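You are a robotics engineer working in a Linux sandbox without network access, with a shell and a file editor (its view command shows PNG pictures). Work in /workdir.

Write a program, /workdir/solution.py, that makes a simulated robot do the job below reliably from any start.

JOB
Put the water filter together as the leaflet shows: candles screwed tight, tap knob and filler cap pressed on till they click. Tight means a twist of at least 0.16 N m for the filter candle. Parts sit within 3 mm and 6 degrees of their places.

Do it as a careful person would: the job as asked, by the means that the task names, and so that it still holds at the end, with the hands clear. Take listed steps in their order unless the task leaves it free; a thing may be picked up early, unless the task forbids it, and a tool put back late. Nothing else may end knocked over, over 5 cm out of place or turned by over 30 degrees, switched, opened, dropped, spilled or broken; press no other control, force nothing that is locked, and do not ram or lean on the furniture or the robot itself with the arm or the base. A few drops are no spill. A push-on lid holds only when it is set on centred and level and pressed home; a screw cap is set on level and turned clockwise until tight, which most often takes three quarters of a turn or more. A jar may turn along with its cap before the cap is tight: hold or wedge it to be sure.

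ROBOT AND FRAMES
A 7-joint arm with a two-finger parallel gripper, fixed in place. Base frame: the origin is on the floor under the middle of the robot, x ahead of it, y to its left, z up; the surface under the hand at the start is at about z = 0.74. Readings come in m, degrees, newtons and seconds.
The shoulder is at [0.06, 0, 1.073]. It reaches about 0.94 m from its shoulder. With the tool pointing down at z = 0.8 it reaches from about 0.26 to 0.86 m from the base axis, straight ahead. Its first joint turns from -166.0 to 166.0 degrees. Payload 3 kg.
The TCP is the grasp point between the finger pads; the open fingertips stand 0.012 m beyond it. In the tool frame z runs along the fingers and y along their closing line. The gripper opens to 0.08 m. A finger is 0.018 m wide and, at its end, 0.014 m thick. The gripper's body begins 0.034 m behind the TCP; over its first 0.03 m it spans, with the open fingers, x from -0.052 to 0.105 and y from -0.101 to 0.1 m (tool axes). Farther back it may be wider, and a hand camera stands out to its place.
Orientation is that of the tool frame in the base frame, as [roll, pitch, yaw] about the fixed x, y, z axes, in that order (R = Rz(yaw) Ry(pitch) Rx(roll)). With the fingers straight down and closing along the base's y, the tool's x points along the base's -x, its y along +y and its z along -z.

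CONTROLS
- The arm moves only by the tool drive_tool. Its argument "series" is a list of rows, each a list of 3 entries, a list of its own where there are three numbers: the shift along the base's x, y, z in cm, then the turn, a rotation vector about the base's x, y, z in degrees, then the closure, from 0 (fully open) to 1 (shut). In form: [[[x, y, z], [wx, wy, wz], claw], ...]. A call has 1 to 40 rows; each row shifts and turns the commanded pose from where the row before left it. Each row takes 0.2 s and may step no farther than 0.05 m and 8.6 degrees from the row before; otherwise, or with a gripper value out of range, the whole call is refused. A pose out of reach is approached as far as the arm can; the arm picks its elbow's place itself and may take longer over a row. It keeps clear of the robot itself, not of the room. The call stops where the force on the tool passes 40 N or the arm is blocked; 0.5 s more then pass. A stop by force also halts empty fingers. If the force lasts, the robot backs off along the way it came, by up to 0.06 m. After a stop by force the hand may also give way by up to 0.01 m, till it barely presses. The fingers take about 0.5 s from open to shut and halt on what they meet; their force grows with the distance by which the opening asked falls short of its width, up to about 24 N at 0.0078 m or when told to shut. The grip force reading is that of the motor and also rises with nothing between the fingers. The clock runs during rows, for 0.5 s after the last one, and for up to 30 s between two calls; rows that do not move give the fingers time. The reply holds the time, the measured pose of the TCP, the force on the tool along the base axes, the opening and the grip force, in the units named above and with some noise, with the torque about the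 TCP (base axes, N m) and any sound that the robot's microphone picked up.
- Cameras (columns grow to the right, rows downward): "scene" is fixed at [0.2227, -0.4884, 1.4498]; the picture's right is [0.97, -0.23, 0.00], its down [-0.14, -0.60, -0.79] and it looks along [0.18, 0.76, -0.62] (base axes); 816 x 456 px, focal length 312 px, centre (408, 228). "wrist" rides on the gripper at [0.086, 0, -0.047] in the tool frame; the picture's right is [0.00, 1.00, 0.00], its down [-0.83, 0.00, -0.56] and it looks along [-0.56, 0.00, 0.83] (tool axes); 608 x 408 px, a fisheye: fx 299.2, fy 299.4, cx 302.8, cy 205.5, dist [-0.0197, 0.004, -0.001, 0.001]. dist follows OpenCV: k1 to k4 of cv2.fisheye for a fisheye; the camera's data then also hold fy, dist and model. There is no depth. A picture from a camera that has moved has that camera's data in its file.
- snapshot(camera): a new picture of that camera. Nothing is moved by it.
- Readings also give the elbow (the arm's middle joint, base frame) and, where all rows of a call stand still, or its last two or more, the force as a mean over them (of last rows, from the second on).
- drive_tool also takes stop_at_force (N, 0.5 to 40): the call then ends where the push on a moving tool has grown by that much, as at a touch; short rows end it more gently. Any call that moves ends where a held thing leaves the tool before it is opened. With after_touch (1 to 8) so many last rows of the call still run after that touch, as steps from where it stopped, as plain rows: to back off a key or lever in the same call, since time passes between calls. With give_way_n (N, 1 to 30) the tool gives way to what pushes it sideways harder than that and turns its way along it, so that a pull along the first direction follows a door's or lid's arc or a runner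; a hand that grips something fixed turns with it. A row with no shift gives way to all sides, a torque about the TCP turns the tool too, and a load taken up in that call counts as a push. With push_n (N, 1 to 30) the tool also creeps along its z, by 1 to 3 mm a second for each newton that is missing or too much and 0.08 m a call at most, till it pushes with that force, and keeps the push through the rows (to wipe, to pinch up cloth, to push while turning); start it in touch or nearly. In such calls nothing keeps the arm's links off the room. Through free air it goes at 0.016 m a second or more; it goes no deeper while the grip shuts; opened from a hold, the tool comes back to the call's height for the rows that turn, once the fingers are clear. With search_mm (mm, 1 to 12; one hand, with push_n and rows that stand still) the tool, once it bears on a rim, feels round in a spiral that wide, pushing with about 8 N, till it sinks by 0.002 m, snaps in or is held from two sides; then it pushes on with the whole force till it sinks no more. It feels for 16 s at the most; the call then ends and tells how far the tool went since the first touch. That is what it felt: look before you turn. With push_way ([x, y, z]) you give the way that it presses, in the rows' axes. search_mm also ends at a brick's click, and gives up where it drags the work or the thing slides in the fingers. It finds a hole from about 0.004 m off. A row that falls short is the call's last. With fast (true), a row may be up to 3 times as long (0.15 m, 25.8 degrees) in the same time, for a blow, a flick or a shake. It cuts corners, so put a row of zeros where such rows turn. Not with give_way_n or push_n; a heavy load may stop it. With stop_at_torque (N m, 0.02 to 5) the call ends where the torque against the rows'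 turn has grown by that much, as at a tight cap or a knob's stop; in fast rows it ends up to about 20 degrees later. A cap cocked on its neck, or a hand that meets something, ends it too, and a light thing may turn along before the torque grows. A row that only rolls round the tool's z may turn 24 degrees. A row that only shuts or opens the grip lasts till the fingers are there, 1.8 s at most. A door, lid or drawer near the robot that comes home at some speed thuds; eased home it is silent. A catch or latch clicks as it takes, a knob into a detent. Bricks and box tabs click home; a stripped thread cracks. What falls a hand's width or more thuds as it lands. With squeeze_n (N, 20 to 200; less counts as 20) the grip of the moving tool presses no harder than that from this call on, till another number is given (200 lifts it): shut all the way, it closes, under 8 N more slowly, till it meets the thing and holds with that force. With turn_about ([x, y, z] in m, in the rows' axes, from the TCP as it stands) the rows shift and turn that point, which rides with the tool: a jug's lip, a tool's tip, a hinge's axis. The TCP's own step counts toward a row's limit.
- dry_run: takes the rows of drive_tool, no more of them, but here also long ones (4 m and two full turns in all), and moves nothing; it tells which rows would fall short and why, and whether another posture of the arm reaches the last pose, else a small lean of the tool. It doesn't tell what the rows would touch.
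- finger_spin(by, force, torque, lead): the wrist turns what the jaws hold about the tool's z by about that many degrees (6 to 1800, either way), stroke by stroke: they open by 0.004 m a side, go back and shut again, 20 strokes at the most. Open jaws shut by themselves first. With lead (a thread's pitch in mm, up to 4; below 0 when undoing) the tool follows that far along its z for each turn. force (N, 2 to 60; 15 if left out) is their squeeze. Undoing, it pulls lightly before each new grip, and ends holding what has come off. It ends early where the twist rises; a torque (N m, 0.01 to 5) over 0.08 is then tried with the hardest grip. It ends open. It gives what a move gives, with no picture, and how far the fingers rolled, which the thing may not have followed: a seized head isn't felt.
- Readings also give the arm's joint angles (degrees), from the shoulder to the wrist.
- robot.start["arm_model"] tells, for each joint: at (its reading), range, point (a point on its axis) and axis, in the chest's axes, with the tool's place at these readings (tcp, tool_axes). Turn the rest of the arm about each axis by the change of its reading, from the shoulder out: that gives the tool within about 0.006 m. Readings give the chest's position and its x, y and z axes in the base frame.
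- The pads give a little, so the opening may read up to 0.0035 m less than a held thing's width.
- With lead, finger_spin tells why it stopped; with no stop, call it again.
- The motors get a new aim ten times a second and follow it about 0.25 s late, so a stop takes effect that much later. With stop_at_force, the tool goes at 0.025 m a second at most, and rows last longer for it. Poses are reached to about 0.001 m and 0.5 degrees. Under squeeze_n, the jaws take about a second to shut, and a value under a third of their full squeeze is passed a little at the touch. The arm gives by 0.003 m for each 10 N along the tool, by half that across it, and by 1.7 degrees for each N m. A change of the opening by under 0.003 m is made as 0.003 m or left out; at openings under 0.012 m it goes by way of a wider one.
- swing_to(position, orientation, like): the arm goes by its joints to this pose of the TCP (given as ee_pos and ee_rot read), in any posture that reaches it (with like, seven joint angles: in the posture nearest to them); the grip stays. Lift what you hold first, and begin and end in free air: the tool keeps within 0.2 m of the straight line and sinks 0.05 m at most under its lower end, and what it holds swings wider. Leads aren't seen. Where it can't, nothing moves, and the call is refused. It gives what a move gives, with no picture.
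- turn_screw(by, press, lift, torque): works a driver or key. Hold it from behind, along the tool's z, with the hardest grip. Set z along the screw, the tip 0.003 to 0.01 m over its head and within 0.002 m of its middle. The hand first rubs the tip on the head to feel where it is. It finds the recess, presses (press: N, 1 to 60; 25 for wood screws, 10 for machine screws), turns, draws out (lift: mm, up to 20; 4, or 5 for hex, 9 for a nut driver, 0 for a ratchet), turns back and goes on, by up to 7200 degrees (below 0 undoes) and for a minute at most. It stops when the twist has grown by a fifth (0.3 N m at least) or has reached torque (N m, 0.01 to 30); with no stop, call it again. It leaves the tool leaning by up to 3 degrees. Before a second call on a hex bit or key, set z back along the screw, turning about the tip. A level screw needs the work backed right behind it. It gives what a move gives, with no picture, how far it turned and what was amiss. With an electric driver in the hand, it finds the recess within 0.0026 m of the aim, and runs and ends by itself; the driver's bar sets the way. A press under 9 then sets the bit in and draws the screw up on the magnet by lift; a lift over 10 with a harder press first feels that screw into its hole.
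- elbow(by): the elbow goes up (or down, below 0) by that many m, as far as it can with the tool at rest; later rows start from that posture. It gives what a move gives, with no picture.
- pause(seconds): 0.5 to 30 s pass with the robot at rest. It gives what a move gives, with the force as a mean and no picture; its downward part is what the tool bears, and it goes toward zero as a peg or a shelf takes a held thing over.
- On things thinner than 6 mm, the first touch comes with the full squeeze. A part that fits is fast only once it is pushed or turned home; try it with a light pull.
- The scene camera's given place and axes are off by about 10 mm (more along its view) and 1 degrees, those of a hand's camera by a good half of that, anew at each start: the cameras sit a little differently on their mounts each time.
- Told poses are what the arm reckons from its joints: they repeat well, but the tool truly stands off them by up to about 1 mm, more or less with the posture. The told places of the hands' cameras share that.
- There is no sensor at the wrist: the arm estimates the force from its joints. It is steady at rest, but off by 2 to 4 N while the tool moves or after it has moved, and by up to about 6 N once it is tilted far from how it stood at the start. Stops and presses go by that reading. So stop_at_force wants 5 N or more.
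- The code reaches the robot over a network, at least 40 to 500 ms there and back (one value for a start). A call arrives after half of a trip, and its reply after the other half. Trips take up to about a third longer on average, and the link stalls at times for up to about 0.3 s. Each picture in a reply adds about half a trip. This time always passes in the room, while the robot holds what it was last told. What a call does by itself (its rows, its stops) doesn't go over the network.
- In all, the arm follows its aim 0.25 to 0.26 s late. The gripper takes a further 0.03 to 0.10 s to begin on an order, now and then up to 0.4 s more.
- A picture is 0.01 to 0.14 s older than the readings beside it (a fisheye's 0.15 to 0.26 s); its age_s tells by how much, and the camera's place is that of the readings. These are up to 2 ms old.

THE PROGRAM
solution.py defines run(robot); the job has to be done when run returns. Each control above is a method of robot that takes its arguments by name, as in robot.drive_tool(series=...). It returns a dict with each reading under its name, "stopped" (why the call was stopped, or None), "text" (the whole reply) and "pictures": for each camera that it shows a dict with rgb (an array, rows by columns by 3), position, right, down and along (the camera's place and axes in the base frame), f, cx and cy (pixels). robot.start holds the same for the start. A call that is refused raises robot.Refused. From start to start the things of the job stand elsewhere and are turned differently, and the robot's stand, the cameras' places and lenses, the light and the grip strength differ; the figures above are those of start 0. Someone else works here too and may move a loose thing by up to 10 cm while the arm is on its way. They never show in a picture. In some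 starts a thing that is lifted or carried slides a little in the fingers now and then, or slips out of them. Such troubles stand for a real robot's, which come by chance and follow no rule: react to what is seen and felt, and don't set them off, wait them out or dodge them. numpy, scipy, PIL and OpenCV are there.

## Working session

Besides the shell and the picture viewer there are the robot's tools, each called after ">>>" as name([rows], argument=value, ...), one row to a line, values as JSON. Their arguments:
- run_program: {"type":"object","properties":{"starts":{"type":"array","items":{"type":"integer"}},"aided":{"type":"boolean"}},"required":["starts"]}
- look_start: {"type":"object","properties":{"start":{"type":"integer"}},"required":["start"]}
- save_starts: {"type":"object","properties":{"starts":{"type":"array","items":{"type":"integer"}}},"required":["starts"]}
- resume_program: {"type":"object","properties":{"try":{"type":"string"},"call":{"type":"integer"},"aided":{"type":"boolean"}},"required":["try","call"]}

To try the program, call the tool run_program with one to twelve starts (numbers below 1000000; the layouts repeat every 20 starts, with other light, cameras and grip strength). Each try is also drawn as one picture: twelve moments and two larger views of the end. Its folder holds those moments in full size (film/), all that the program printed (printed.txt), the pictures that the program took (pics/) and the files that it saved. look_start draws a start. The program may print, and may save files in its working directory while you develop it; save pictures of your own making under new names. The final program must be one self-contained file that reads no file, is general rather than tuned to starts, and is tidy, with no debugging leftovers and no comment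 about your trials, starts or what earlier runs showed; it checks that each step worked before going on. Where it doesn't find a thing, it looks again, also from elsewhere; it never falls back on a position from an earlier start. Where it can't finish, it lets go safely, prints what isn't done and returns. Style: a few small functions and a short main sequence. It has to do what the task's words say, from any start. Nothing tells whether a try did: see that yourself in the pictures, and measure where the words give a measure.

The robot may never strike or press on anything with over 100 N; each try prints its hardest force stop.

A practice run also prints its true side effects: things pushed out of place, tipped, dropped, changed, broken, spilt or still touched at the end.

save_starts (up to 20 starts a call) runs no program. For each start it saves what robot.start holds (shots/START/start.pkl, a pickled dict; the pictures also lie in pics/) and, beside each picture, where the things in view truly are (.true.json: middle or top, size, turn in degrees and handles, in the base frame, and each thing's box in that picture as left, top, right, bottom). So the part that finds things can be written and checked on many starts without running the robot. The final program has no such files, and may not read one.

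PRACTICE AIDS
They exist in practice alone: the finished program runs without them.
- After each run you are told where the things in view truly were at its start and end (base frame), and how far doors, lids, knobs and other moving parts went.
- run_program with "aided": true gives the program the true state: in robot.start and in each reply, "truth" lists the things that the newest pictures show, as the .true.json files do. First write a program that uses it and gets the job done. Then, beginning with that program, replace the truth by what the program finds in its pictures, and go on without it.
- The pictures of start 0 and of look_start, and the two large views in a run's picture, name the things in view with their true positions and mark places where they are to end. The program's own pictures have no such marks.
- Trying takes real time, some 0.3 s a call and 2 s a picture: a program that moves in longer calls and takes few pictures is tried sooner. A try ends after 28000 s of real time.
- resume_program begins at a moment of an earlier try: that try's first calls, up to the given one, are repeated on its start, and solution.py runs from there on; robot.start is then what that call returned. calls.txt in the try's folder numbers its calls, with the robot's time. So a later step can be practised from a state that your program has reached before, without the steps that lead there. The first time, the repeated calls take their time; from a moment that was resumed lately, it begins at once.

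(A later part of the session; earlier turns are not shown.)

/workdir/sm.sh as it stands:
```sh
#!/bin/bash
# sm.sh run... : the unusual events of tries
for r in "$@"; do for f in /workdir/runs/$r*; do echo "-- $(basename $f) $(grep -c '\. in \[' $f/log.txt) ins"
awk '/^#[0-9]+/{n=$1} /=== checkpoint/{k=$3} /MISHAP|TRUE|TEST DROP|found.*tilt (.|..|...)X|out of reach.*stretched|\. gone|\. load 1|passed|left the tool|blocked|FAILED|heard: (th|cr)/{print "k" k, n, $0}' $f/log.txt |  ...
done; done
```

>>> run_program(starts=[59,70,71,72,73,74,75,76,77,78,80,81], aided=true)

```text
start 59: the program ran to its end; ended at 1027 s after 396 calls; force stops 0; side effects: none; picture: runs/039_start59/film.png
truly, at the start (base frame, m): drip dish middle [0.326, 0.436, 0.747], turned -44.0 degrees; drip grid middle [0.411, 0.375, 0.749], turned -52.0 degrees; clear lower tank middle [0.19, 0.67, 0.79], turned -56.0 degrees; mineral cartridge middle [0.263, 0.529, 0.778], turned -62.0 degrees; blue upper tank middle [0.361, 0.836, 0.778], turned -23.0 degrees; red sealing washer middle [0.533, 0.37, 0.744], turned -52.0 degrees; red sealing washer middle [0.678, 0.296, 0.744], turned -33.0 degrees; red sealing washer middle [0.599, 0.316, 0.744], turned -45.0 degrees; filter cover middle [0.749, 0.537, 0.762], turned -39.0 degrees; green filler sieve middle [0.479, 0.299, 0.755], turned -52.0 degrees; blue tap knob middle [0.716, 0.257, 0.749], turned -12.0 degrees; filter candle middle [0.624, 0.398, 0.777], turned -45.0 degrees; filter candle middle [0.731, 0.383, 0.777], turned -8.0 degrees; filter candle middle [0.769, 0.298, 0.777], turned -46.0 degrees; blue filler cap middle [0.548, 0.25, 0.754], turned -34.0 degrees
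truly, at the end (base frame, m): drip dish middle [0.446, 0.503, 0.754], turned -45.0 degrees; drip grid middle [0.446, 0.503, 0.76], turned -45.0 degrees; clear lower tank middle [0.494, 0.55, 0.874], turned -45.0 degrees; mineral cartridge middle [0.515, 0.572, 0.866], turned -82.0 degrees; blue upper tank middle [0.516, 0.572, 0.95], turned -45.0 degrees; filter cover middle [0.516, 0.572, 1.003], turned -45.0 degrees; blue tap knob middle [0.447, 0.503, 0.871], turned 58.0 degrees
DONE

start 70: the program ran to its end; ended at 1040 s after 388 calls; force stops 0; side effects: none; picture: runs/039_start70/film.png
truly, at the start (base frame, m): drip dish middle [0.33, 0.451, 0.747], turned -50.0 degrees; drip grid middle [0.42, 0.358, 0.749], turned -61.0 degrees; clear lower tank middle [0.178, 0.674, 0.79], turned -39.0 degrees; mineral cartridge middle [0.258, 0.535, 0.778], turned -21.0 degrees; blue upper tank middle [0.407, 0.808, 0.778], turned -66.0 degrees; red sealing washer middle [0.583, 0.373, 0.744], turned -42.0 degrees; red sealing washer middle [0.619, 0.298, 0.744], turned -48.0 degrees; red sealing washer middle [0.709, 0.27, 0.744], turned -73.0 degrees; filter cover middle [0.761, 0.474, 0.762], turned -46.0 degrees; green filler sieve middle [0.499, 0.304, 0.755], turned -40.0 degrees; blue tap knob middle [0.682, 0.155, 0.749], turned -71.0 degrees; filter candle middle [0.602, 0.436, 0.777], turned -35.0 degrees; filter candle middle [0.665, 0.342, 0.777], turned -42.0 degrees; filter candle middle [0.761, 0.32, 0.777], turned -36.0 degrees; blue filler cap middle [0.545, 0.227, 0.754], turned -49.0 degrees
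truly, at the end (base frame, m): drip dish middle [0.447, 0.504, 0.754], turned -45.0 degrees; drip grid middle [0.447, 0.505, 0.76], turned -45.0 degrees; clear lower tank middle [0.495, 0.551, 0.874], turned -45.0 degrees; mineral cartridge middle [0.515, 0.572, 0.866], turned -31.0 degrees; blue upper tank middle [0.517, 0.572, 0.95], turned -45.0 degrees; filter cover middle [0.517, 0.573, 1.003], turned -45.0 degrees; green filler sieve middle [0.516, 0.574, 1.02], turned -29.0 degrees; blue tap knob middle [0.448, 0.504, 0.871], turned 40.0 degrees; blue filler cap middle [0.516, 0.574, 1.044], turned -29.0 degrees
DONE

start 71: the program ran to its end; ended at 1031 s after 350 calls; force stops 0; side effects: none; picture: runs/039_start71/film.png
truly, at the start (base frame, m): drip dish middle [0.337, 0.47, 0.747], turned -40.0 degrees; drip grid middle [0.43, 0.405, 0.749], turned -46.0 degrees; clear lower tank middle [0.183, 0.679, 0.79], turned -40.0 degrees; mineral cartridge middle [0.275, 0.548, 0.778], turned -33.0 degrees; blue upper tank middle [0.419, 0.823, 0.778], turned -21.0 degrees; red sealing washer middle [0.532, 0.343, 0.744], turned -32.0 degrees; red sealing washer middle [0.58, 0.319, 0.744], turned -46.0 degrees; red sealing washer middle [0.739, 0.266, 0.744], turned -36.0 degrees; filter cover middle [0.782, 0.397, 0.762], turned -37.0 degrees; green filler sieve middle [0.465, 0.32, 0.755], turned -48.0 degrees; blue tap knob middle [0.661, 0.196, 0.749], turned -72.0 degrees; filter candle middle [0.593, 0.384, 0.777], turned -54.0 degrees; filter candle middle [0.67, 0.507, 0.777], turned -18.0 degrees; filter candle middle [0.687, 0.306, 0.777], turned -77.0 degrees; blue filler cap middle [0.545, 0.243, 0.754], turned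 -75.0 degrees
truly, at the end (base frame, m): drip dish middle [0.448, 0.503, 0.754], turned -45.0 degrees; drip grid middle [0.448, 0.503, 0.76], turned -45.0 degrees; clear lower tank middle [0.494, 0.551, 0.874], turned -45.0 degrees; mineral cartridge middle [0.515, 0.572, 0.866], turned -43.0 degrees; blue upper tank middle [0.515, 0.572, 0.95], turned -45.0 degrees; filter cover middle [0.515, 0.572, 1.003], turned -45.0 degrees; green filler sieve middle [0.515, 0.572, 1.02], turned -37.0 degrees; blue tap knob middle [0.447, 0.503, 0.871], turned 48.0 degrees; blue filler cap middle [0.515, 0.571, 1.045], turned -54.0 degrees
DONE

start 72: the program ran to its end; ended at 1023 s after 339 calls; force stops 0; side effects: none; picture: runs/039_start72/film.png
truly, at the start (base frame, m): drip dish middle [0.336, 0.482, 0.747], turned -38.0 degrees; drip grid middle [0.407, 0.381, 0.749], turned -23.0 degrees; clear lower tank middle [0.231, 0.689, 0.79], turned -42.0 degrees; mineral cartridge middle [0.247, 0.52, 0.778], turned -34.0 degrees; blue upper tank middle [0.398, 0.83, 0.778], turned -17.0 degrees; red sealing washer middle [0.563, 0.369, 0.744], turned -47.0 degrees; red sealing washer middle [0.713, 0.311, 0.744], turned -23.0 degrees; red sealing washer middle [0.595, 0.298, 0.744], turned -74.0 degrees; filter cover middle [0.727, 0.46, 0.762], turned -48.0 degrees; green filler sieve middle [0.483, 0.297, 0.755], turned -38.0 degrees; blue tap knob middle [0.683, 0.173, 0.749], turned -70.0 degrees; filter candle middle [0.589, 0.432, 0.777], turned -34.0 degrees; filter candle middle [0.635, 0.349, 0.777], turned -76.0 degrees; filter candle middle [0.735, 0.245, 0.777], turned -66.0 degrees; blue filler cap middle [0.54, 0.238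, 0.754], turned -43.0 degrees
truly, at the end (base frame, m): drip dish middle [0.446, 0.504, 0.754], turned -45.0 degrees; drip grid middle [0.446, 0.504, 0.76], turned -45.0 degrees; clear lower tank middle [0.494, 0.55, 0.874], turned -45.0 degrees; mineral cartridge middle [0.515, 0.572, 0.866], turned -43.0 degrees; blue upper tank middle [0.515, 0.571, 0.95], turned -45.0 degrees; filter cover middle [0.515, 0.571, 1.003], turned -45.0 degrees; green filler sieve middle [0.515, 0.572, 1.02], turned -37.0 degrees; blue tap knob middle [0.447, 0.503, 0.871], turned -89.0 degrees; blue filler cap middle [0.515, 0.572, 1.044], turned -22.0 degrees
DONE

start 73: the program ran to its end; ended at 959 s after 350 calls; force stops 0; side effects: none; picture: runs/039_start73/film.png
truly, at the start (base frame, m): drip dish middle [0.328, 0.476, 0.747], turned -38.0 degrees; drip grid middle [0.393, 0.407, 0.749], turned -43.0 degrees; clear lower tank middle [0.2, 0.694, 0.79], turned -58.0 degrees; mineral cartridge middle [0.26, 0.531, 0.778], turned -40.0 degrees; blue upper tank middle [0.431, 0.808, 0.778], turned -48.0 degrees; red sealing washer middle [0.547, 0.356, 0.744], turned -38.0 degrees; red sealing washer middle [0.679, 0.298, 0.744], turned -31.0 degrees; red sealing washer middle [0.634, 0.238, 0.744], turned -52.0 degrees; filter cover middle [0.72, 0.429, 0.762], turned -41.0 degrees; green filler sieve middle [0.485, 0.303, 0.755], turned -73.0 degrees; blue tap knob middle [0.698, 0.221, 0.749], turned -20.0 degrees; filter candle middle [0.572, 0.411, 0.777], turned -37.0 degrees; filter candle middle [0.628, 0.355, 0.777], turned -29.0 degrees; filter candle middle [0.752, 0.258, 0.777], turned -39.0 degrees; blue filler cap middle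 [0.543, 0.227, 0.754], turned -53.0 degrees
truly, at the end (base frame, m): drip dish middle [0.447, 0.504, 0.754], turned -44.0 degrees; drip grid middle [0.446, 0.503, 0.76], turned -44.0 degrees; clear lower tank middle [0.494, 0.552, 0.874], turned -45.0 degrees; mineral cartridge middle [0.515, 0.572, 0.866], turned -60.0 degrees; blue upper tank middle [0.515, 0.573, 0.95], turned -45.0 degrees; filter cover middle [0.515, 0.573, 1.003], turned -45.0 degrees; green filler sieve middle [0.515, 0.574, 1.02], turned -63.0 degrees; blue tap knob middle [0.447, 0.504, 0.871], turned 50.0 degrees; blue filler cap middle [0.515, 0.574, 1.044], turned -23.0 degrees
DONE

start 74: the program ran to its end; ended at 1020 s after 338 calls; force stops 0; side effects: none; picture: runs/039_start74/film.png
truly, at the start (base frame, m): drip dish middle [0.328, 0.478, 0.747], turned -40.0 degrees; drip grid middle [0.402, 0.394, 0.749], turned -60.0 degrees; clear lower tank middle [0.193, 0.695, 0.79], turned -54.0 degrees; mineral cartridge middle [0.267, 0.534, 0.778], turned -55.0 degrees; blue upper tank middle [0.373, 0.813, 0.778], turned -65.0 degrees; red sealing washer middle [0.519, 0.369, 0.744], turned -40.0 degrees; red sealing washer middle [0.583, 0.394, 0.744], turned -44.0 degrees; red sealing washer middle [0.667, 0.232, 0.744], turned -46.0 degrees; filter cover middle [0.774, 0.376, 0.762], turned -52.0 degrees; green filler sieve middle [0.483, 0.304, 0.755], turned -43.0 degrees; blue tap knob middle [0.722, 0.197, 0.749], turned -52.0 degrees; filter candle middle [0.62, 0.455, 0.777], turned -28.0 degrees; filter candle middle [0.644, 0.351, 0.777], turned -35.0 degrees; filter candle middle [0.71, 0.289, 0.777], turned -41.0 degrees;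 blue filler cap middle [0.552, 0.248, 0.754], turned -35.0 degrees
truly, at the end (base frame, m): drip dish middle [0.447, 0.504, 0.754], turned -45.0 degrees; drip grid middle [0.447, 0.505, 0.76], turned -45.0 degrees; clear lower tank middle [0.494, 0.551, 0.874], turned -45.0 degrees; mineral cartridge middle [0.515, 0.572, 0.866], turned -75.0 degrees; blue upper tank middle [0.516, 0.572, 0.95], turned -45.0 degrees; filter cover middle [0.516, 0.572, 1.003], turned -45.0 degrees; green filler sieve middle [0.516, 0.572, 1.02], turned -54.0 degrees; blue tap knob middle [0.447, 0.504, 0.871], turned 41.0 degrees; blue filler cap middle [0.516, 0.572, 1.044], turned -14.0 degrees
DONE

start 75: the program ran to its end; ended at 645 s after 279 calls; force stops 0; side effects: none; picture: runs/039_start75/film.png
truly, at the start (base frame, m): drip dish middle [0.359, 0.472, 0.747], turned -44.0 degrees; drip grid middle [0.416, 0.359, 0.749], turned -53.0 degrees; clear lower tank middle [0.276, 0.65, 0.79], turned -46.0 degrees; mineral cartridge middle [0.23, 0.533, 0.778], turned -30.0 degrees; blue upper tank middle [0.367, 0.842, 0.778], turned -47.0 degrees; red sealing washer middle [0.557, 0.362, 0.744], turned -34.0 degrees; red sealing washer middle [0.585, 0.305, 0.744], turned -65.0 degrees; red sealing washer middle [0.662, 0.245, 0.744], turned -57.0 degrees; filter cover middle [0.766, 0.419, 0.762], turned -55.0 degrees; green filler sieve middle [0.493, 0.3, 0.755], turned -42.0 degrees; blue tap knob middle [0.614, 0.198, 0.749], turned -31.0 degrees; filter candle middle [0.605, 0.41, 0.777], turned -60.0 degrees; filter candle middle [0.66, 0.359, 0.777], turned -63.0 degrees; filter candle middle [0.737, 0.28, 0.777], turned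 -29.0 degrees; blue filler cap middle [0.55, 0.238, 0.754], turned -33.0 degrees
truly, at the end (base frame, m): drip dish middle [0.385, 0.488, 0.755], turned -45.0 degrees; drip grid middle [0.416, 0.359, 0.749], turned -53.0 degrees; clear lower tank middle [0.276, 0.65, 0.79], turned -46.0 degrees; mineral cartridge middle [0.23, 0.533, 0.778], turned -30.0 degrees; blue upper tank middle [0.367, 0.842, 0.778], turned -47.0 degrees; red sealing washer middle [0.557, 0.362, 0.744], turned -34.0 degrees; red sealing washer middle [0.585, 0.305, 0.744], turned -65.0 degrees; red sealing washer middle [0.662, 0.245, 0.744], turned -57.0 degrees; filter cover middle [0.766, 0.419, 0.762], turned -55.0 degrees; green filler sieve middle [0.493, 0.3, 0.755], turned -42.0 degrees; blue tap knob middle [0.614, 0.198, 0.749], turned -31.0 degrees; filter candle middle [0.605, 0.41, 0.777], turned -60.0 degrees; filter candle middle [0.66, 0.359, 0.777], turned -63.0 degrees; filter candle middle [0.737, 0.28, 0.777], turned -29.0 degrees; blue filler cap middle [0.55, 0.238, 0.754], turned -33.0 degrees
FAILED Trouble('no drip dish is in sight')

start 76: the program ran to its end; ended at 1341 s after 493 calls; force stops 0; side effects: none; picture: runs/039_start76/film.png
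truly, at the start (base frame, m): drip dish middle [0.341, 0.463, 0.747], turned -51.0 degrees; drip grid middle [0.438, 0.372, 0.749], turned -52.0 degrees; clear lower tank middle [0.205, 0.704, 0.79], turned -44.0 degrees; mineral cartridge middle [0.255, 0.558, 0.778], turned -47.0 degrees; blue upper tank middle [0.34, 0.842, 0.778], turned -19.0 degrees; red sealing washer middle [0.534, 0.358, 0.744], turned -42.0 degrees; red sealing washer middle [0.618, 0.459, 0.744], turned -8.0 degrees; red sealing washer middle [0.683, 0.232, 0.744], turned -23.0 degrees; filter cover middle [0.772, 0.386, 0.762], turned -36.0 degrees; green filler sieve middle [0.492, 0.308, 0.755], turned -45.0 degrees; blue tap knob middle [0.741, 0.185, 0.749], turned -57.0 degrees; filter candle middle [0.595, 0.379, 0.777], turned -50.0 degrees; filter candle middle [0.66, 0.346, 0.777], turned -15.0 degrees; filter candle middle [0.741, 0.269, 0.777], turned -29.0 degrees; blue filler cap middle [0.556, 0.232, 0.754], turned -41.0 degrees
truly, at the end (base frame, m): drip dish middle [0.447, 0.504, 0.754], turned -45.0 degrees; drip grid middle [0.446, 0.504, 0.76], turned -45.0 degrees; clear lower tank middle [0.494, 0.551, 0.874], turned -45.0 degrees; mineral cartridge middle [0.515, 0.573, 0.866], turned 79.0 degrees; blue upper tank middle [0.515, 0.572, 0.95], turned -45.0 degrees; filter cover middle [0.515, 0.573, 1.003], turned -46.0 degrees; green filler sieve middle [0.514, 0.573, 1.02], turned -35.0 degrees; blue tap knob middle [0.446, 0.504, 0.871], turned 54.0 degrees; blue filler cap middle [0.514, 0.573, 1.044], turned -21.0 degrees
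DONE

start 77: the program ran to its end; ended at 1101 s after 369 calls; force stops 0; side effects: none; picture: runs/039_start77/film.png
truly, at the start (base frame, m): drip dish middle [0.35, 0.472, 0.747], turned -36.0 degrees; drip grid middle [0.437, 0.385, 0.749], turned -49.0 degrees; clear lower tank middle [0.21, 0.717, 0.79], turned -42.0 degrees; mineral cartridge middle [0.254, 0.545, 0.778], turned -68.0 degrees; blue upper tank middle [0.373, 0.801, 0.778], turned -56.0 degrees; red sealing washer middle [0.524, 0.364, 0.744], turned -75.0 degrees; red sealing washer middle [0.581, 0.329, 0.744], turned -43.0 degrees; red sealing washer middle [0.678, 0.303, 0.744], turned -21.0 degrees; filter cover middle [0.756, 0.458, 0.762], turned -39.0 degrees; green filler sieve middle [0.492, 0.303, 0.755], turned -46.0 degrees; blue tap knob middle [0.629, 0.188, 0.749], turned -53.0 degrees; filter candle middle [0.594, 0.429, 0.777], turned -57.0 degrees; filter candle middle [0.637, 0.376, 0.777], turned -61.0 degrees; filter candle middle [0.722, 0.236, 0.777], turned -27.0 degrees; blue filler cap middle [0.566, 0.217, 0.754], turned -44.0 degrees
truly, at the end (base frame, m): drip dish middle [0.447, 0.504, 0.754], turned -44.0 degrees; drip grid middle [0.446, 0.504, 0.76], turned -44.0 degrees; clear lower tank middle [0.494, 0.55, 0.874], turned -45.0 degrees; mineral cartridge middle [0.514, 0.572, 0.866], turned -88.0 degrees; blue upper tank middle [0.515, 0.572, 0.95], turned -45.0 degrees; filter cover middle [0.514, 0.572, 1.003], turned -45.0 degrees; green filler sieve middle [0.514, 0.572, 1.02], turned -36.0 degrees; blue tap knob middle [0.446, 0.503, 0.871], turned 38.0 degrees; blue filler cap middle [0.514, 0.572, 1.044],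 turned -14.0 degrees
DONE

start 78: the program ran to its end; ended at 1049 s after 439 calls; force stops 0; side effects: none; picture: runs/039_start78/film.png
truly, at the start (base frame, m): drip dish middle [0.335, 0.477, 0.747], turned -66.0 degrees; drip grid middle [0.437, 0.388, 0.749], turned -42.0 degrees; clear lower tank middle [0.201, 0.675, 0.79], turned -61.0 degrees; mineral cartridge middle [0.256, 0.536, 0.778], turned -49.0 degrees; blue upper tank middle [0.351, 0.816, 0.778], turned -43.0 degrees; red sealing washer middle [0.52, 0.365, 0.744], turned -59.0 degrees; red sealing washer middle [0.7, 0.313, 0.744], turned -52.0 degrees; red sealing washer middle [0.613, 0.283, 0.744], turned -28.0 degrees; filter cover middle [0.72, 0.428, 0.762], turned -45.0 degrees; green filler sieve middle [0.483, 0.308, 0.755], turned -45.0 degrees; blue tap knob middle [0.631, 0.16, 0.749], turned -52.0 degrees; filter candle middle [0.594, 0.417, 0.777], turned -46.0 degrees; filter candle middle [0.646, 0.349, 0.777], turned -62.0 degrees; filter candle middle [0.72, 0.243, 0.777], turned -33.0 degrees; blue filler cap middle [0.558, 0.244, 0.754], turned -46.0 degrees
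truly, at the end (base frame, m): drip dish middle [0.352, 0.468, 0.747], turned -45.0 degrees; drip grid middle [0.437, 0.388, 0.749], turned -42.0 degrees; clear lower tank middle [0.201, 0.675, 0.79], turned -61.0 degrees; mineral cartridge middle [0.256, 0.536, 0.778], turned -49.0 degrees; blue upper tank middle [0.351, 0.816, 0.778], turned -43.0 degrees; red sealing washer middle [0.52, 0.365, 0.744], turned -59.0 degrees; red sealing washer middle [0.7, 0.313, 0.744], turned -52.0 degrees; red sealing washer middle [0.613, 0.283, 0.744], turned -28.0 degrees; filter cover middle [0.72, 0.428, 0.762], turned -45.0 degrees; green filler sieve middle [0.483, 0.308, 0.755], turned -45.0 degrees; blue tap knob middle [0.631, 0.16, 0.749], turned -52.0 degrees; filter candle middle [0.594, 0.417, 0.777], turned -46.0 degrees; filter candle middle [0.646, 0.349, 0.777], turned -62.0 degrees; filter candle middle [0.72, 0.243, 0.777], turned -33.0 degrees; blue filler cap middle [0.558, 0.244, 0.754], turned -46.0 degrees
FAILED Trouble('no drip dish is in sight')

start 80: the program ran to its end; ended at 972 s after 337 calls; force stops 0; side effects: none; picture: runs/039_start80/film.png
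truly, at the start (base frame, m): drip dish middle [0.324, 0.45, 0.747], turned -34.0 degrees; drip grid middle [0.429, 0.383, 0.749], turned -34.0 degrees; clear lower tank middle [0.231, 0.699, 0.79], turned -44.0 degrees; mineral cartridge middle [0.292, 0.549, 0.778], turned -42.0 degrees; blue upper tank middle [0.393, 0.799, 0.778], turned -66.0 degrees; red sealing washer middle [0.55, 0.358, 0.744], turned -12.0 degrees; red sealing washer middle [0.605, 0.31, 0.744], turned -53.0 degrees; red sealing washer middle [0.643, 0.27, 0.744], turned -40.0 degrees; filter cover middle [0.758, 0.42, 0.762], turned -54.0 degrees; green filler sieve middle [0.484, 0.293, 0.755], turned -56.0 degrees; blue tap knob middle [0.654, 0.199, 0.749], turned -48.0 degrees; filter candle middle [0.602, 0.422, 0.777], turned -52.0 degrees; filter candle middle [0.662, 0.335, 0.777], turned -54.0 degrees; filter candle middle [0.725, 0.255, 0.777], turned -61.0 degrees; blue filler cap middle [0.561, 0.223, 0.754], turned -45.0 degrees; filter stand middle [0.488, 0.545, 0.785], turned -45.0 degrees
truly, at the end (base frame, m): drip dish middle [0.447, 0.504, 0.754], turned -45.0 degrees; drip grid middle [0.447, 0.505, 0.76], turned -45.0 degrees; clear lower tank middle [0.493, 0.551, 0.874], turned -45.0 degrees; mineral cartridge middle [0.515, 0.572, 0.866], turned -32.0 degrees; blue upper tank middle [0.515, 0.572, 0.95], turned -45.0 degrees; filter cover middle [0.515, 0.573, 1.003], turned -45.0 degrees; green filler sieve middle [0.514, 0.573, 1.02], turned -46.0 degrees; blue tap knob middle [0.446, 0.503, 0.871], turned -57.0 degrees; blue filler cap middle [0.514, 0.573, 1.044], turned -14.0 degrees; filter stand middle [0.488, 0.545, 0.785], turned -45.0 degrees
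DONE

start 81: the program ran to its end; ended at 1062 s after 397 calls; force stops 0; side effects: none; picture: runs/039_start81/film.png
truly, at the start (base frame, m): drip dish middle [0.325, 0.451, 0.747], turned -48.0 degrees; drip grid middle [0.442, 0.384, 0.749], turned -32.0 degrees; clear lower tank middle [0.202, 0.695, 0.79], turned -60.0 degrees; mineral cartridge middle [0.269, 0.528, 0.778], turned -43.0 degrees; blue upper tank middle [0.34, 0.826, 0.778], turned -60.0 degrees; red sealing washer middle [0.533, 0.342, 0.744], turned -39.0 degrees; red sealing washer middle [0.627, 0.328, 0.744], turned -36.0 degrees; red sealing washer middle [0.663, 0.272, 0.744], turned -69.0 degrees; filter cover middle [0.794, 0.438, 0.762], turned -57.0 degrees; green filler sieve middle [0.484, 0.292, 0.755], turned -41.0 degrees; blue tap knob middle [0.65, 0.166, 0.749], turned -58.0 degrees; filter candle middle [0.605, 0.388, 0.777], turned -50.0 degrees; filter candle middle [0.695, 0.358, 0.777], turned -25.0 degrees; filter candle middle [0.767, 0.303, 0.777], turned -69.0 degrees; blue filler cap middle [0.552, 0.246, 0.754], turned -45.0 degrees
truly, at the end (base frame, m): drip dish middle [0.447, 0.504, 0.754], turned -45.0 degrees; drip grid middle [0.447, 0.504, 0.76], turned -45.0 degrees; clear lower tank middle [0.494, 0.551, 0.874], turned -44.0 degrees; mineral cartridge middle [0.514, 0.572, 0.866], turned -57.0 degrees; blue upper tank middle [0.515, 0.573, 0.95], turned -44.0 degrees; filter cover middle [0.515, 0.572, 1.003], turned -44.0 degrees; green filler sieve middle [0.515, 0.573, 1.02], turned -61.0 degrees; blue tap knob middle [0.447, 0.503, 0.871], turned 42.0 degrees; blue filler cap middle [0.515, 0.573, 1.044],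 turned -31.0 degrees
DONE
```

```bash
cd /workdir; for r in 75 78; do echo "-- $r"; grep "\. stand\|calibrated\|^mount" runs/039_start$r/log.txt | cut -c1-150;  grep "\. found" runs/039_start$r/log.txt | head -15 | sed -E 's/.*found [a-z]+ ?[a-z]* ([a-z]+ m[0-9.]+).*err (\[[^]]*\]).*/\1 \2/; s/ +/ /g' | tr '\n' '|'; echo; awk '/checkpoint 0/{p=1} p' runs/039_start$r/log.txt | grep "^   \." | sed -E "s/ +/ /g; s/\[ /[/g; s/ \]/]/g; s/ H \[[^]]*\]//; s/ up \[[^]]*\]//" | cut -c1-130 | head -14; done; W=120 N=6 ./sm.sh 039_start59 039_start76 039_start81 039_start70| grep -v "load 1"
```

```text
-- 75
   . stand stand m0.57 S [507.3 552.  740. ] up [0. 0.] yaw -45.4 H [ 163.  -384.3  341.3] 
   . calibrated [0.87 0.9  0.8  0.85 0.8  0.96] stand m0.85 S [515.2 571.9 737.7] up [0. 0.] yaw -45.0 H [207.4 219.2 193.2] err [-0.3 -0.5  0. ] tilt
mount [4.97 7.9  8.75] [-0.3   0.54 -0.21] z 0.7389
tank m0.70 [-0.8 0.1 -2.3]|tank m0.64 [-0.5 0.3 -2.3]|cover m0.79 [-0.2 -0.9 -2.2]|dish m0.72 [ 0.1 -0.3 -2.3]|sieve m0.75 [-0.2 -0.9 -1.7]|cap m0.79 [ 0.6 -1. -1.7]|grid m0.78 [-0.9 -0.1 -1.8]|cartridge m0.77 [-1. 0.1 -1.8]|candle m0.72 [ 0.4 -0.3 -2.3]|candle m0.68 [-0.1 -0.6 -2.3]|candle m0.68 [-0.7 -0.6 -2.3]|washer m0.90 [-0.7 -0.3 -2.3]|washer m0.89 [-0.5 -0.4 -2.3]|washer m0.87 [-0.3 -0.5 -2.3]|knob m0.77 [ 0.7 -1.2 -2.3]|
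 . confirm rival 0.83 dish m0.83 S [-39. -180.7 -0.] yaw 0.6 err [0.5 -0.4 -1.1] tilt 0
 . confirm rival 0.53 dish m0.54 S [-39.2 -180.3 -0.] yaw 0.8 err [0.6 0. -1.1] tilt 0
 . joint dish m0.70 S [-39.1 -180.7 -0.] yaw 0.6 err [0.5 -0.3 -1.1] tilt 0
 . load 0 1.4 px 0.00 dish m0.58 S [-39. -181. 29.6] yaw 0.5 err [0.4 -0.5 -1.5] tilt 0
 . TRUE SLIDE drip dish [67.8 13.2 104.1] tilt 18 at [0.393 0.479 0.755]
 . MISHAP dish m0.00 S [-6.2 -108.8 124.] yaw 0.1 err [40.6 20.2 114.9] tilt 18
 . seated [0.9 -0.1 -2.9] 1.3 dish m-0.01 S [0.9 -97.3 4.1] yaw 0.0 err [53.6 23.3 -5.] tilt 18
 . seated [0.4 -0.7 -5.7] 1.9 dish m-0.02 S [0.4 -97.9 1.3] yaw 0.6 err [53.2 23.2 -7.8] tilt 18
 . found drip dish dish m0.45 S [-23.1 -157.2 0.] yaw 8.4 err [-5.6 -2.1 -9.1] tilt 18
 . found drip dish dish m0.48 S [-29.5 -153.2 0.] yaw 0.3 err [-7.3 5.3 -9.1] tilt 18
 . confirm rival 0.51 dish m0.53 S [-23.3 -153.4 0.] yaw -0.0 err [-3. 0.8 -9.1] tilt 18
 . confirm rival 0.43 dish m0.45 S [-24.3 -154.7 0.] yaw -0.7 err [-4.7 0.6 -9.1] tilt 18
 . joint dish m0.41 S [-24.3 -154.8 0.] yaw -1.4 err [-4.7 0.5 -9.1] tilt 18
 . confirm rival 0.35 dish m0.34 S [-22.2 -154.8 0.] yaw 2.8 err [-3.3 -1. -9.1] tilt 18
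-- 78
   . stand stand m0.57 S [521.1 589.5 740. ] up [-0.  0.] yaw -44.8 H [-353.1   91.1  431.5] 
   . calibrated [0.85 0.9  0.81 0.9  0.87 0.94] stand m0.87 S [515.6 573.  740.1] up [0. 0.] yaw -45.0 H [206.8 177.6 193.4] err [0.2 0.6 2.4] tilt 0
mount [-2.35 -4.48  8.2 ] [ 0.21 -0.18 -0.49] z 0.7408
tank m0.81 [-0. 1.2 0.1]|tank m0.72 [0.4 0.8 0.1]|cover m0.82 [0.2 0.2 0.2]|dish m0.81 [0.7 0.1 0.1]|sieve m0.86 [0.3 0.7 0.6]|cap m0.89 [-0.1 0.1 0.7]|grid m0.84 [-0.4 0.1 0.6]|cartridge m0.80 [0.4 0.8 0.6]|candle m0.77 [0.4 0.5 0.1]|candle m0.77 [0.6 0.5 0.1]|candle m0.77 [0.2 0.8 0.1]|washer m0.92 [0.3 0.1 0.1]|washer m0.93 [-0.3 0. 0.1]|washer m0.89 [0.5 0.6 0.1]|knob m0.84 [-0.3 0.8 0.1]|
 . confirm rival 0.79 dish m0.79 S [-59.9 -194.8 0.] yaw -21.4 err [0.5 0.5 0.8] tilt 0
 . confirm rival 0.68 dish m0.66 S [-59.6 -193.7 0.] yaw -21.9 err [1.5 1. 0.8] tilt 0
 . joint dish m0.71 S [-59.9 -194.6 0.] yaw -21.6 err [0.7 0.6 0.8] tilt 0
 . load 0 0.9 px 0.00 dish m0.69 S [-60.3 -195.8 29.7] yaw -21.1 err [0.6 0.1 1.6] tilt 0
 . TRUE SLIDE drip dish [105.1 14.4 107.7] tilt 180 at [0.351 0.457 0.747]
 . MISHAP dish m0.00 S [-12.7 -113.7 124.4] yaw -4.3 err [75.3 44.5 125.2] tilt 180
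 . seated [0.6 -3.3 -2.6] 1.0 dish m-0.01 S [0.6 -100.5 4.4] yaw -0.4 err [93.8 44.5 5.2] tilt 180
 . seated [0.8 -1.8 -5.3] 1.8 dish m-0.02 S [0.8 -99. 1.7] yaw 0.3 err [95.2 45.1 2.6] tilt 180
 . found drip dish dish m0.39 S [-35.3 -197.5 0.] yaw -0.7 err [0.1 1.2 0.8] tilt 180
 . found drip dish dish m0.46 S [-33.6 -197.9 -0.] yaw -0.6 err [1. -0.3 0.8] tilt 180
 . confirm rival 0.52 dish m0.51 S [-34.3 -198.7 -0.] yaw -0.4 err [-0.1 -0.4 0.8] tilt 180
 . confirm rival 0.48 dish m0.45 S [-35.1 -195.8 -0.] yaw 0.6 err [1.3 2.2 0.8] tilt 180
 . confirm rival 0.46 dish m0.47 S [-35.4 -196.8 -0.] yaw -0.5 err [-0.6 -0.3 0.8] tilt 180
 . joint dish m0.31 S [-35.3 -196.9 -0.] yaw -0.7 err [-0.6 -0.4 0.8] tilt 180
-- 039_start59 15 ins
k5 #160 #160 {} t331 p [0.3427, 0.7937, 0.9387] F [-0.4, -1.4, -0.5] o0.0 stopped in row 5: the held thing left the tool
k5 #161 . TRUE SLIDE blue upper tank [0.3 123.2 119.7] tilt 0 at [0.333 0.766 0.778]
k5 #161 . MISHAP tank m0.00 S [-302.3 93.4 154.2] H [-0. -46.2 62.2] err [30. 74.8 151.8] tilt 0
k5 #176 #176 {} t367 p [0.3281, 0.709, 1.0097] F [-0.1, -0.3, 1.1] o0.0 heard: thud|stopped in row 9: the held thing lef
k5 #177 . TRUE SLIDE blue upper tank [-14.3 172.9 187.2] tilt 110 at [0.263 0.6 0.8]
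-- 039_start76 15 ins
k1 #60 #60 {} t141 p [0.3315, 0.449, 0.8878] F [-0.5, 0.8, 0.1] o0.0 heard: thud|stopped in row 6: the held thing left t
k1 #61 . TRUE SLIDE drip grid [67.6 3.2 110.6] tilt 0 at [0.309 0.432 0.749]
k1 #61 . MISHAP grid m0.00 S [-43.2 -202.7 122.2] H [-9.2 0.2 28.2] err [33. 27.5 122.6] tilt 0
k4 #141 #141 {} t310 p [0.2551, 0.559, 0.969] F [0.9, 1.4, -0.7] o0.0 stopped in row 5: the held thing left the tool; th
k4 #142 . TRUE SLIDE mineral cartridge [5.6 -74. 171.8] tilt 90 at [0.324 0.584 0.762]
k4 #142 . MISHAP cartridge m0.00 S [-174.2 -194.9 156.] H [1.1 0.7 73.1] err [-68.9 -25.8 172.4] tilt 90
-- 039_start81 15 ins
k9 #198 #198 {} t398 p [0.6956, 0.357, 0.9572] F [1.0, 1.2, 0.5] o0.0 stopped in row 4: the held thing left the tool; th
k9 #199 . TRUE SLIDE filter candle [33.8 -83.7 143.1] tilt 0 at [0.767 0.303 0.777]
k9 #199 . MISHAP candle m0.00 S [279.3 -25.7 143.2] H [0.2 -0.1 73.4] err [-71.4 54. 143.8] tilt 0
k9 #217 . TRUE SLIDE filter candle [-0.5 -0.1 2.1] tilt 91 at [0.167 0.646 0.796]
k11 #305 . TRUE SLIDE filter candle [-2. 0.5 -0.1] tilt 0 at [0.559 0.531 1.]
-- 039_start70 15 ins
k0 #25 . MISHAP dish m0.00 S [-44.9 -217.1 -0.] H [-7.8 38.8 20.3] err [-15. 26.5 -0.7] tilt 0
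k6 #179 #179 {} t366 p [0.5825, 0.3723, 0.7557] F [-1.6, -0.3, 0.8] o26.2 |stopped in row 3: the held thing left the too
k6 #181 . MISHAP washer m0.00 S [188.6 -93.8 -0.] H [-0.3 0.1 16.4] err [-0.7 -0.5 -0.7] tilt 0
```

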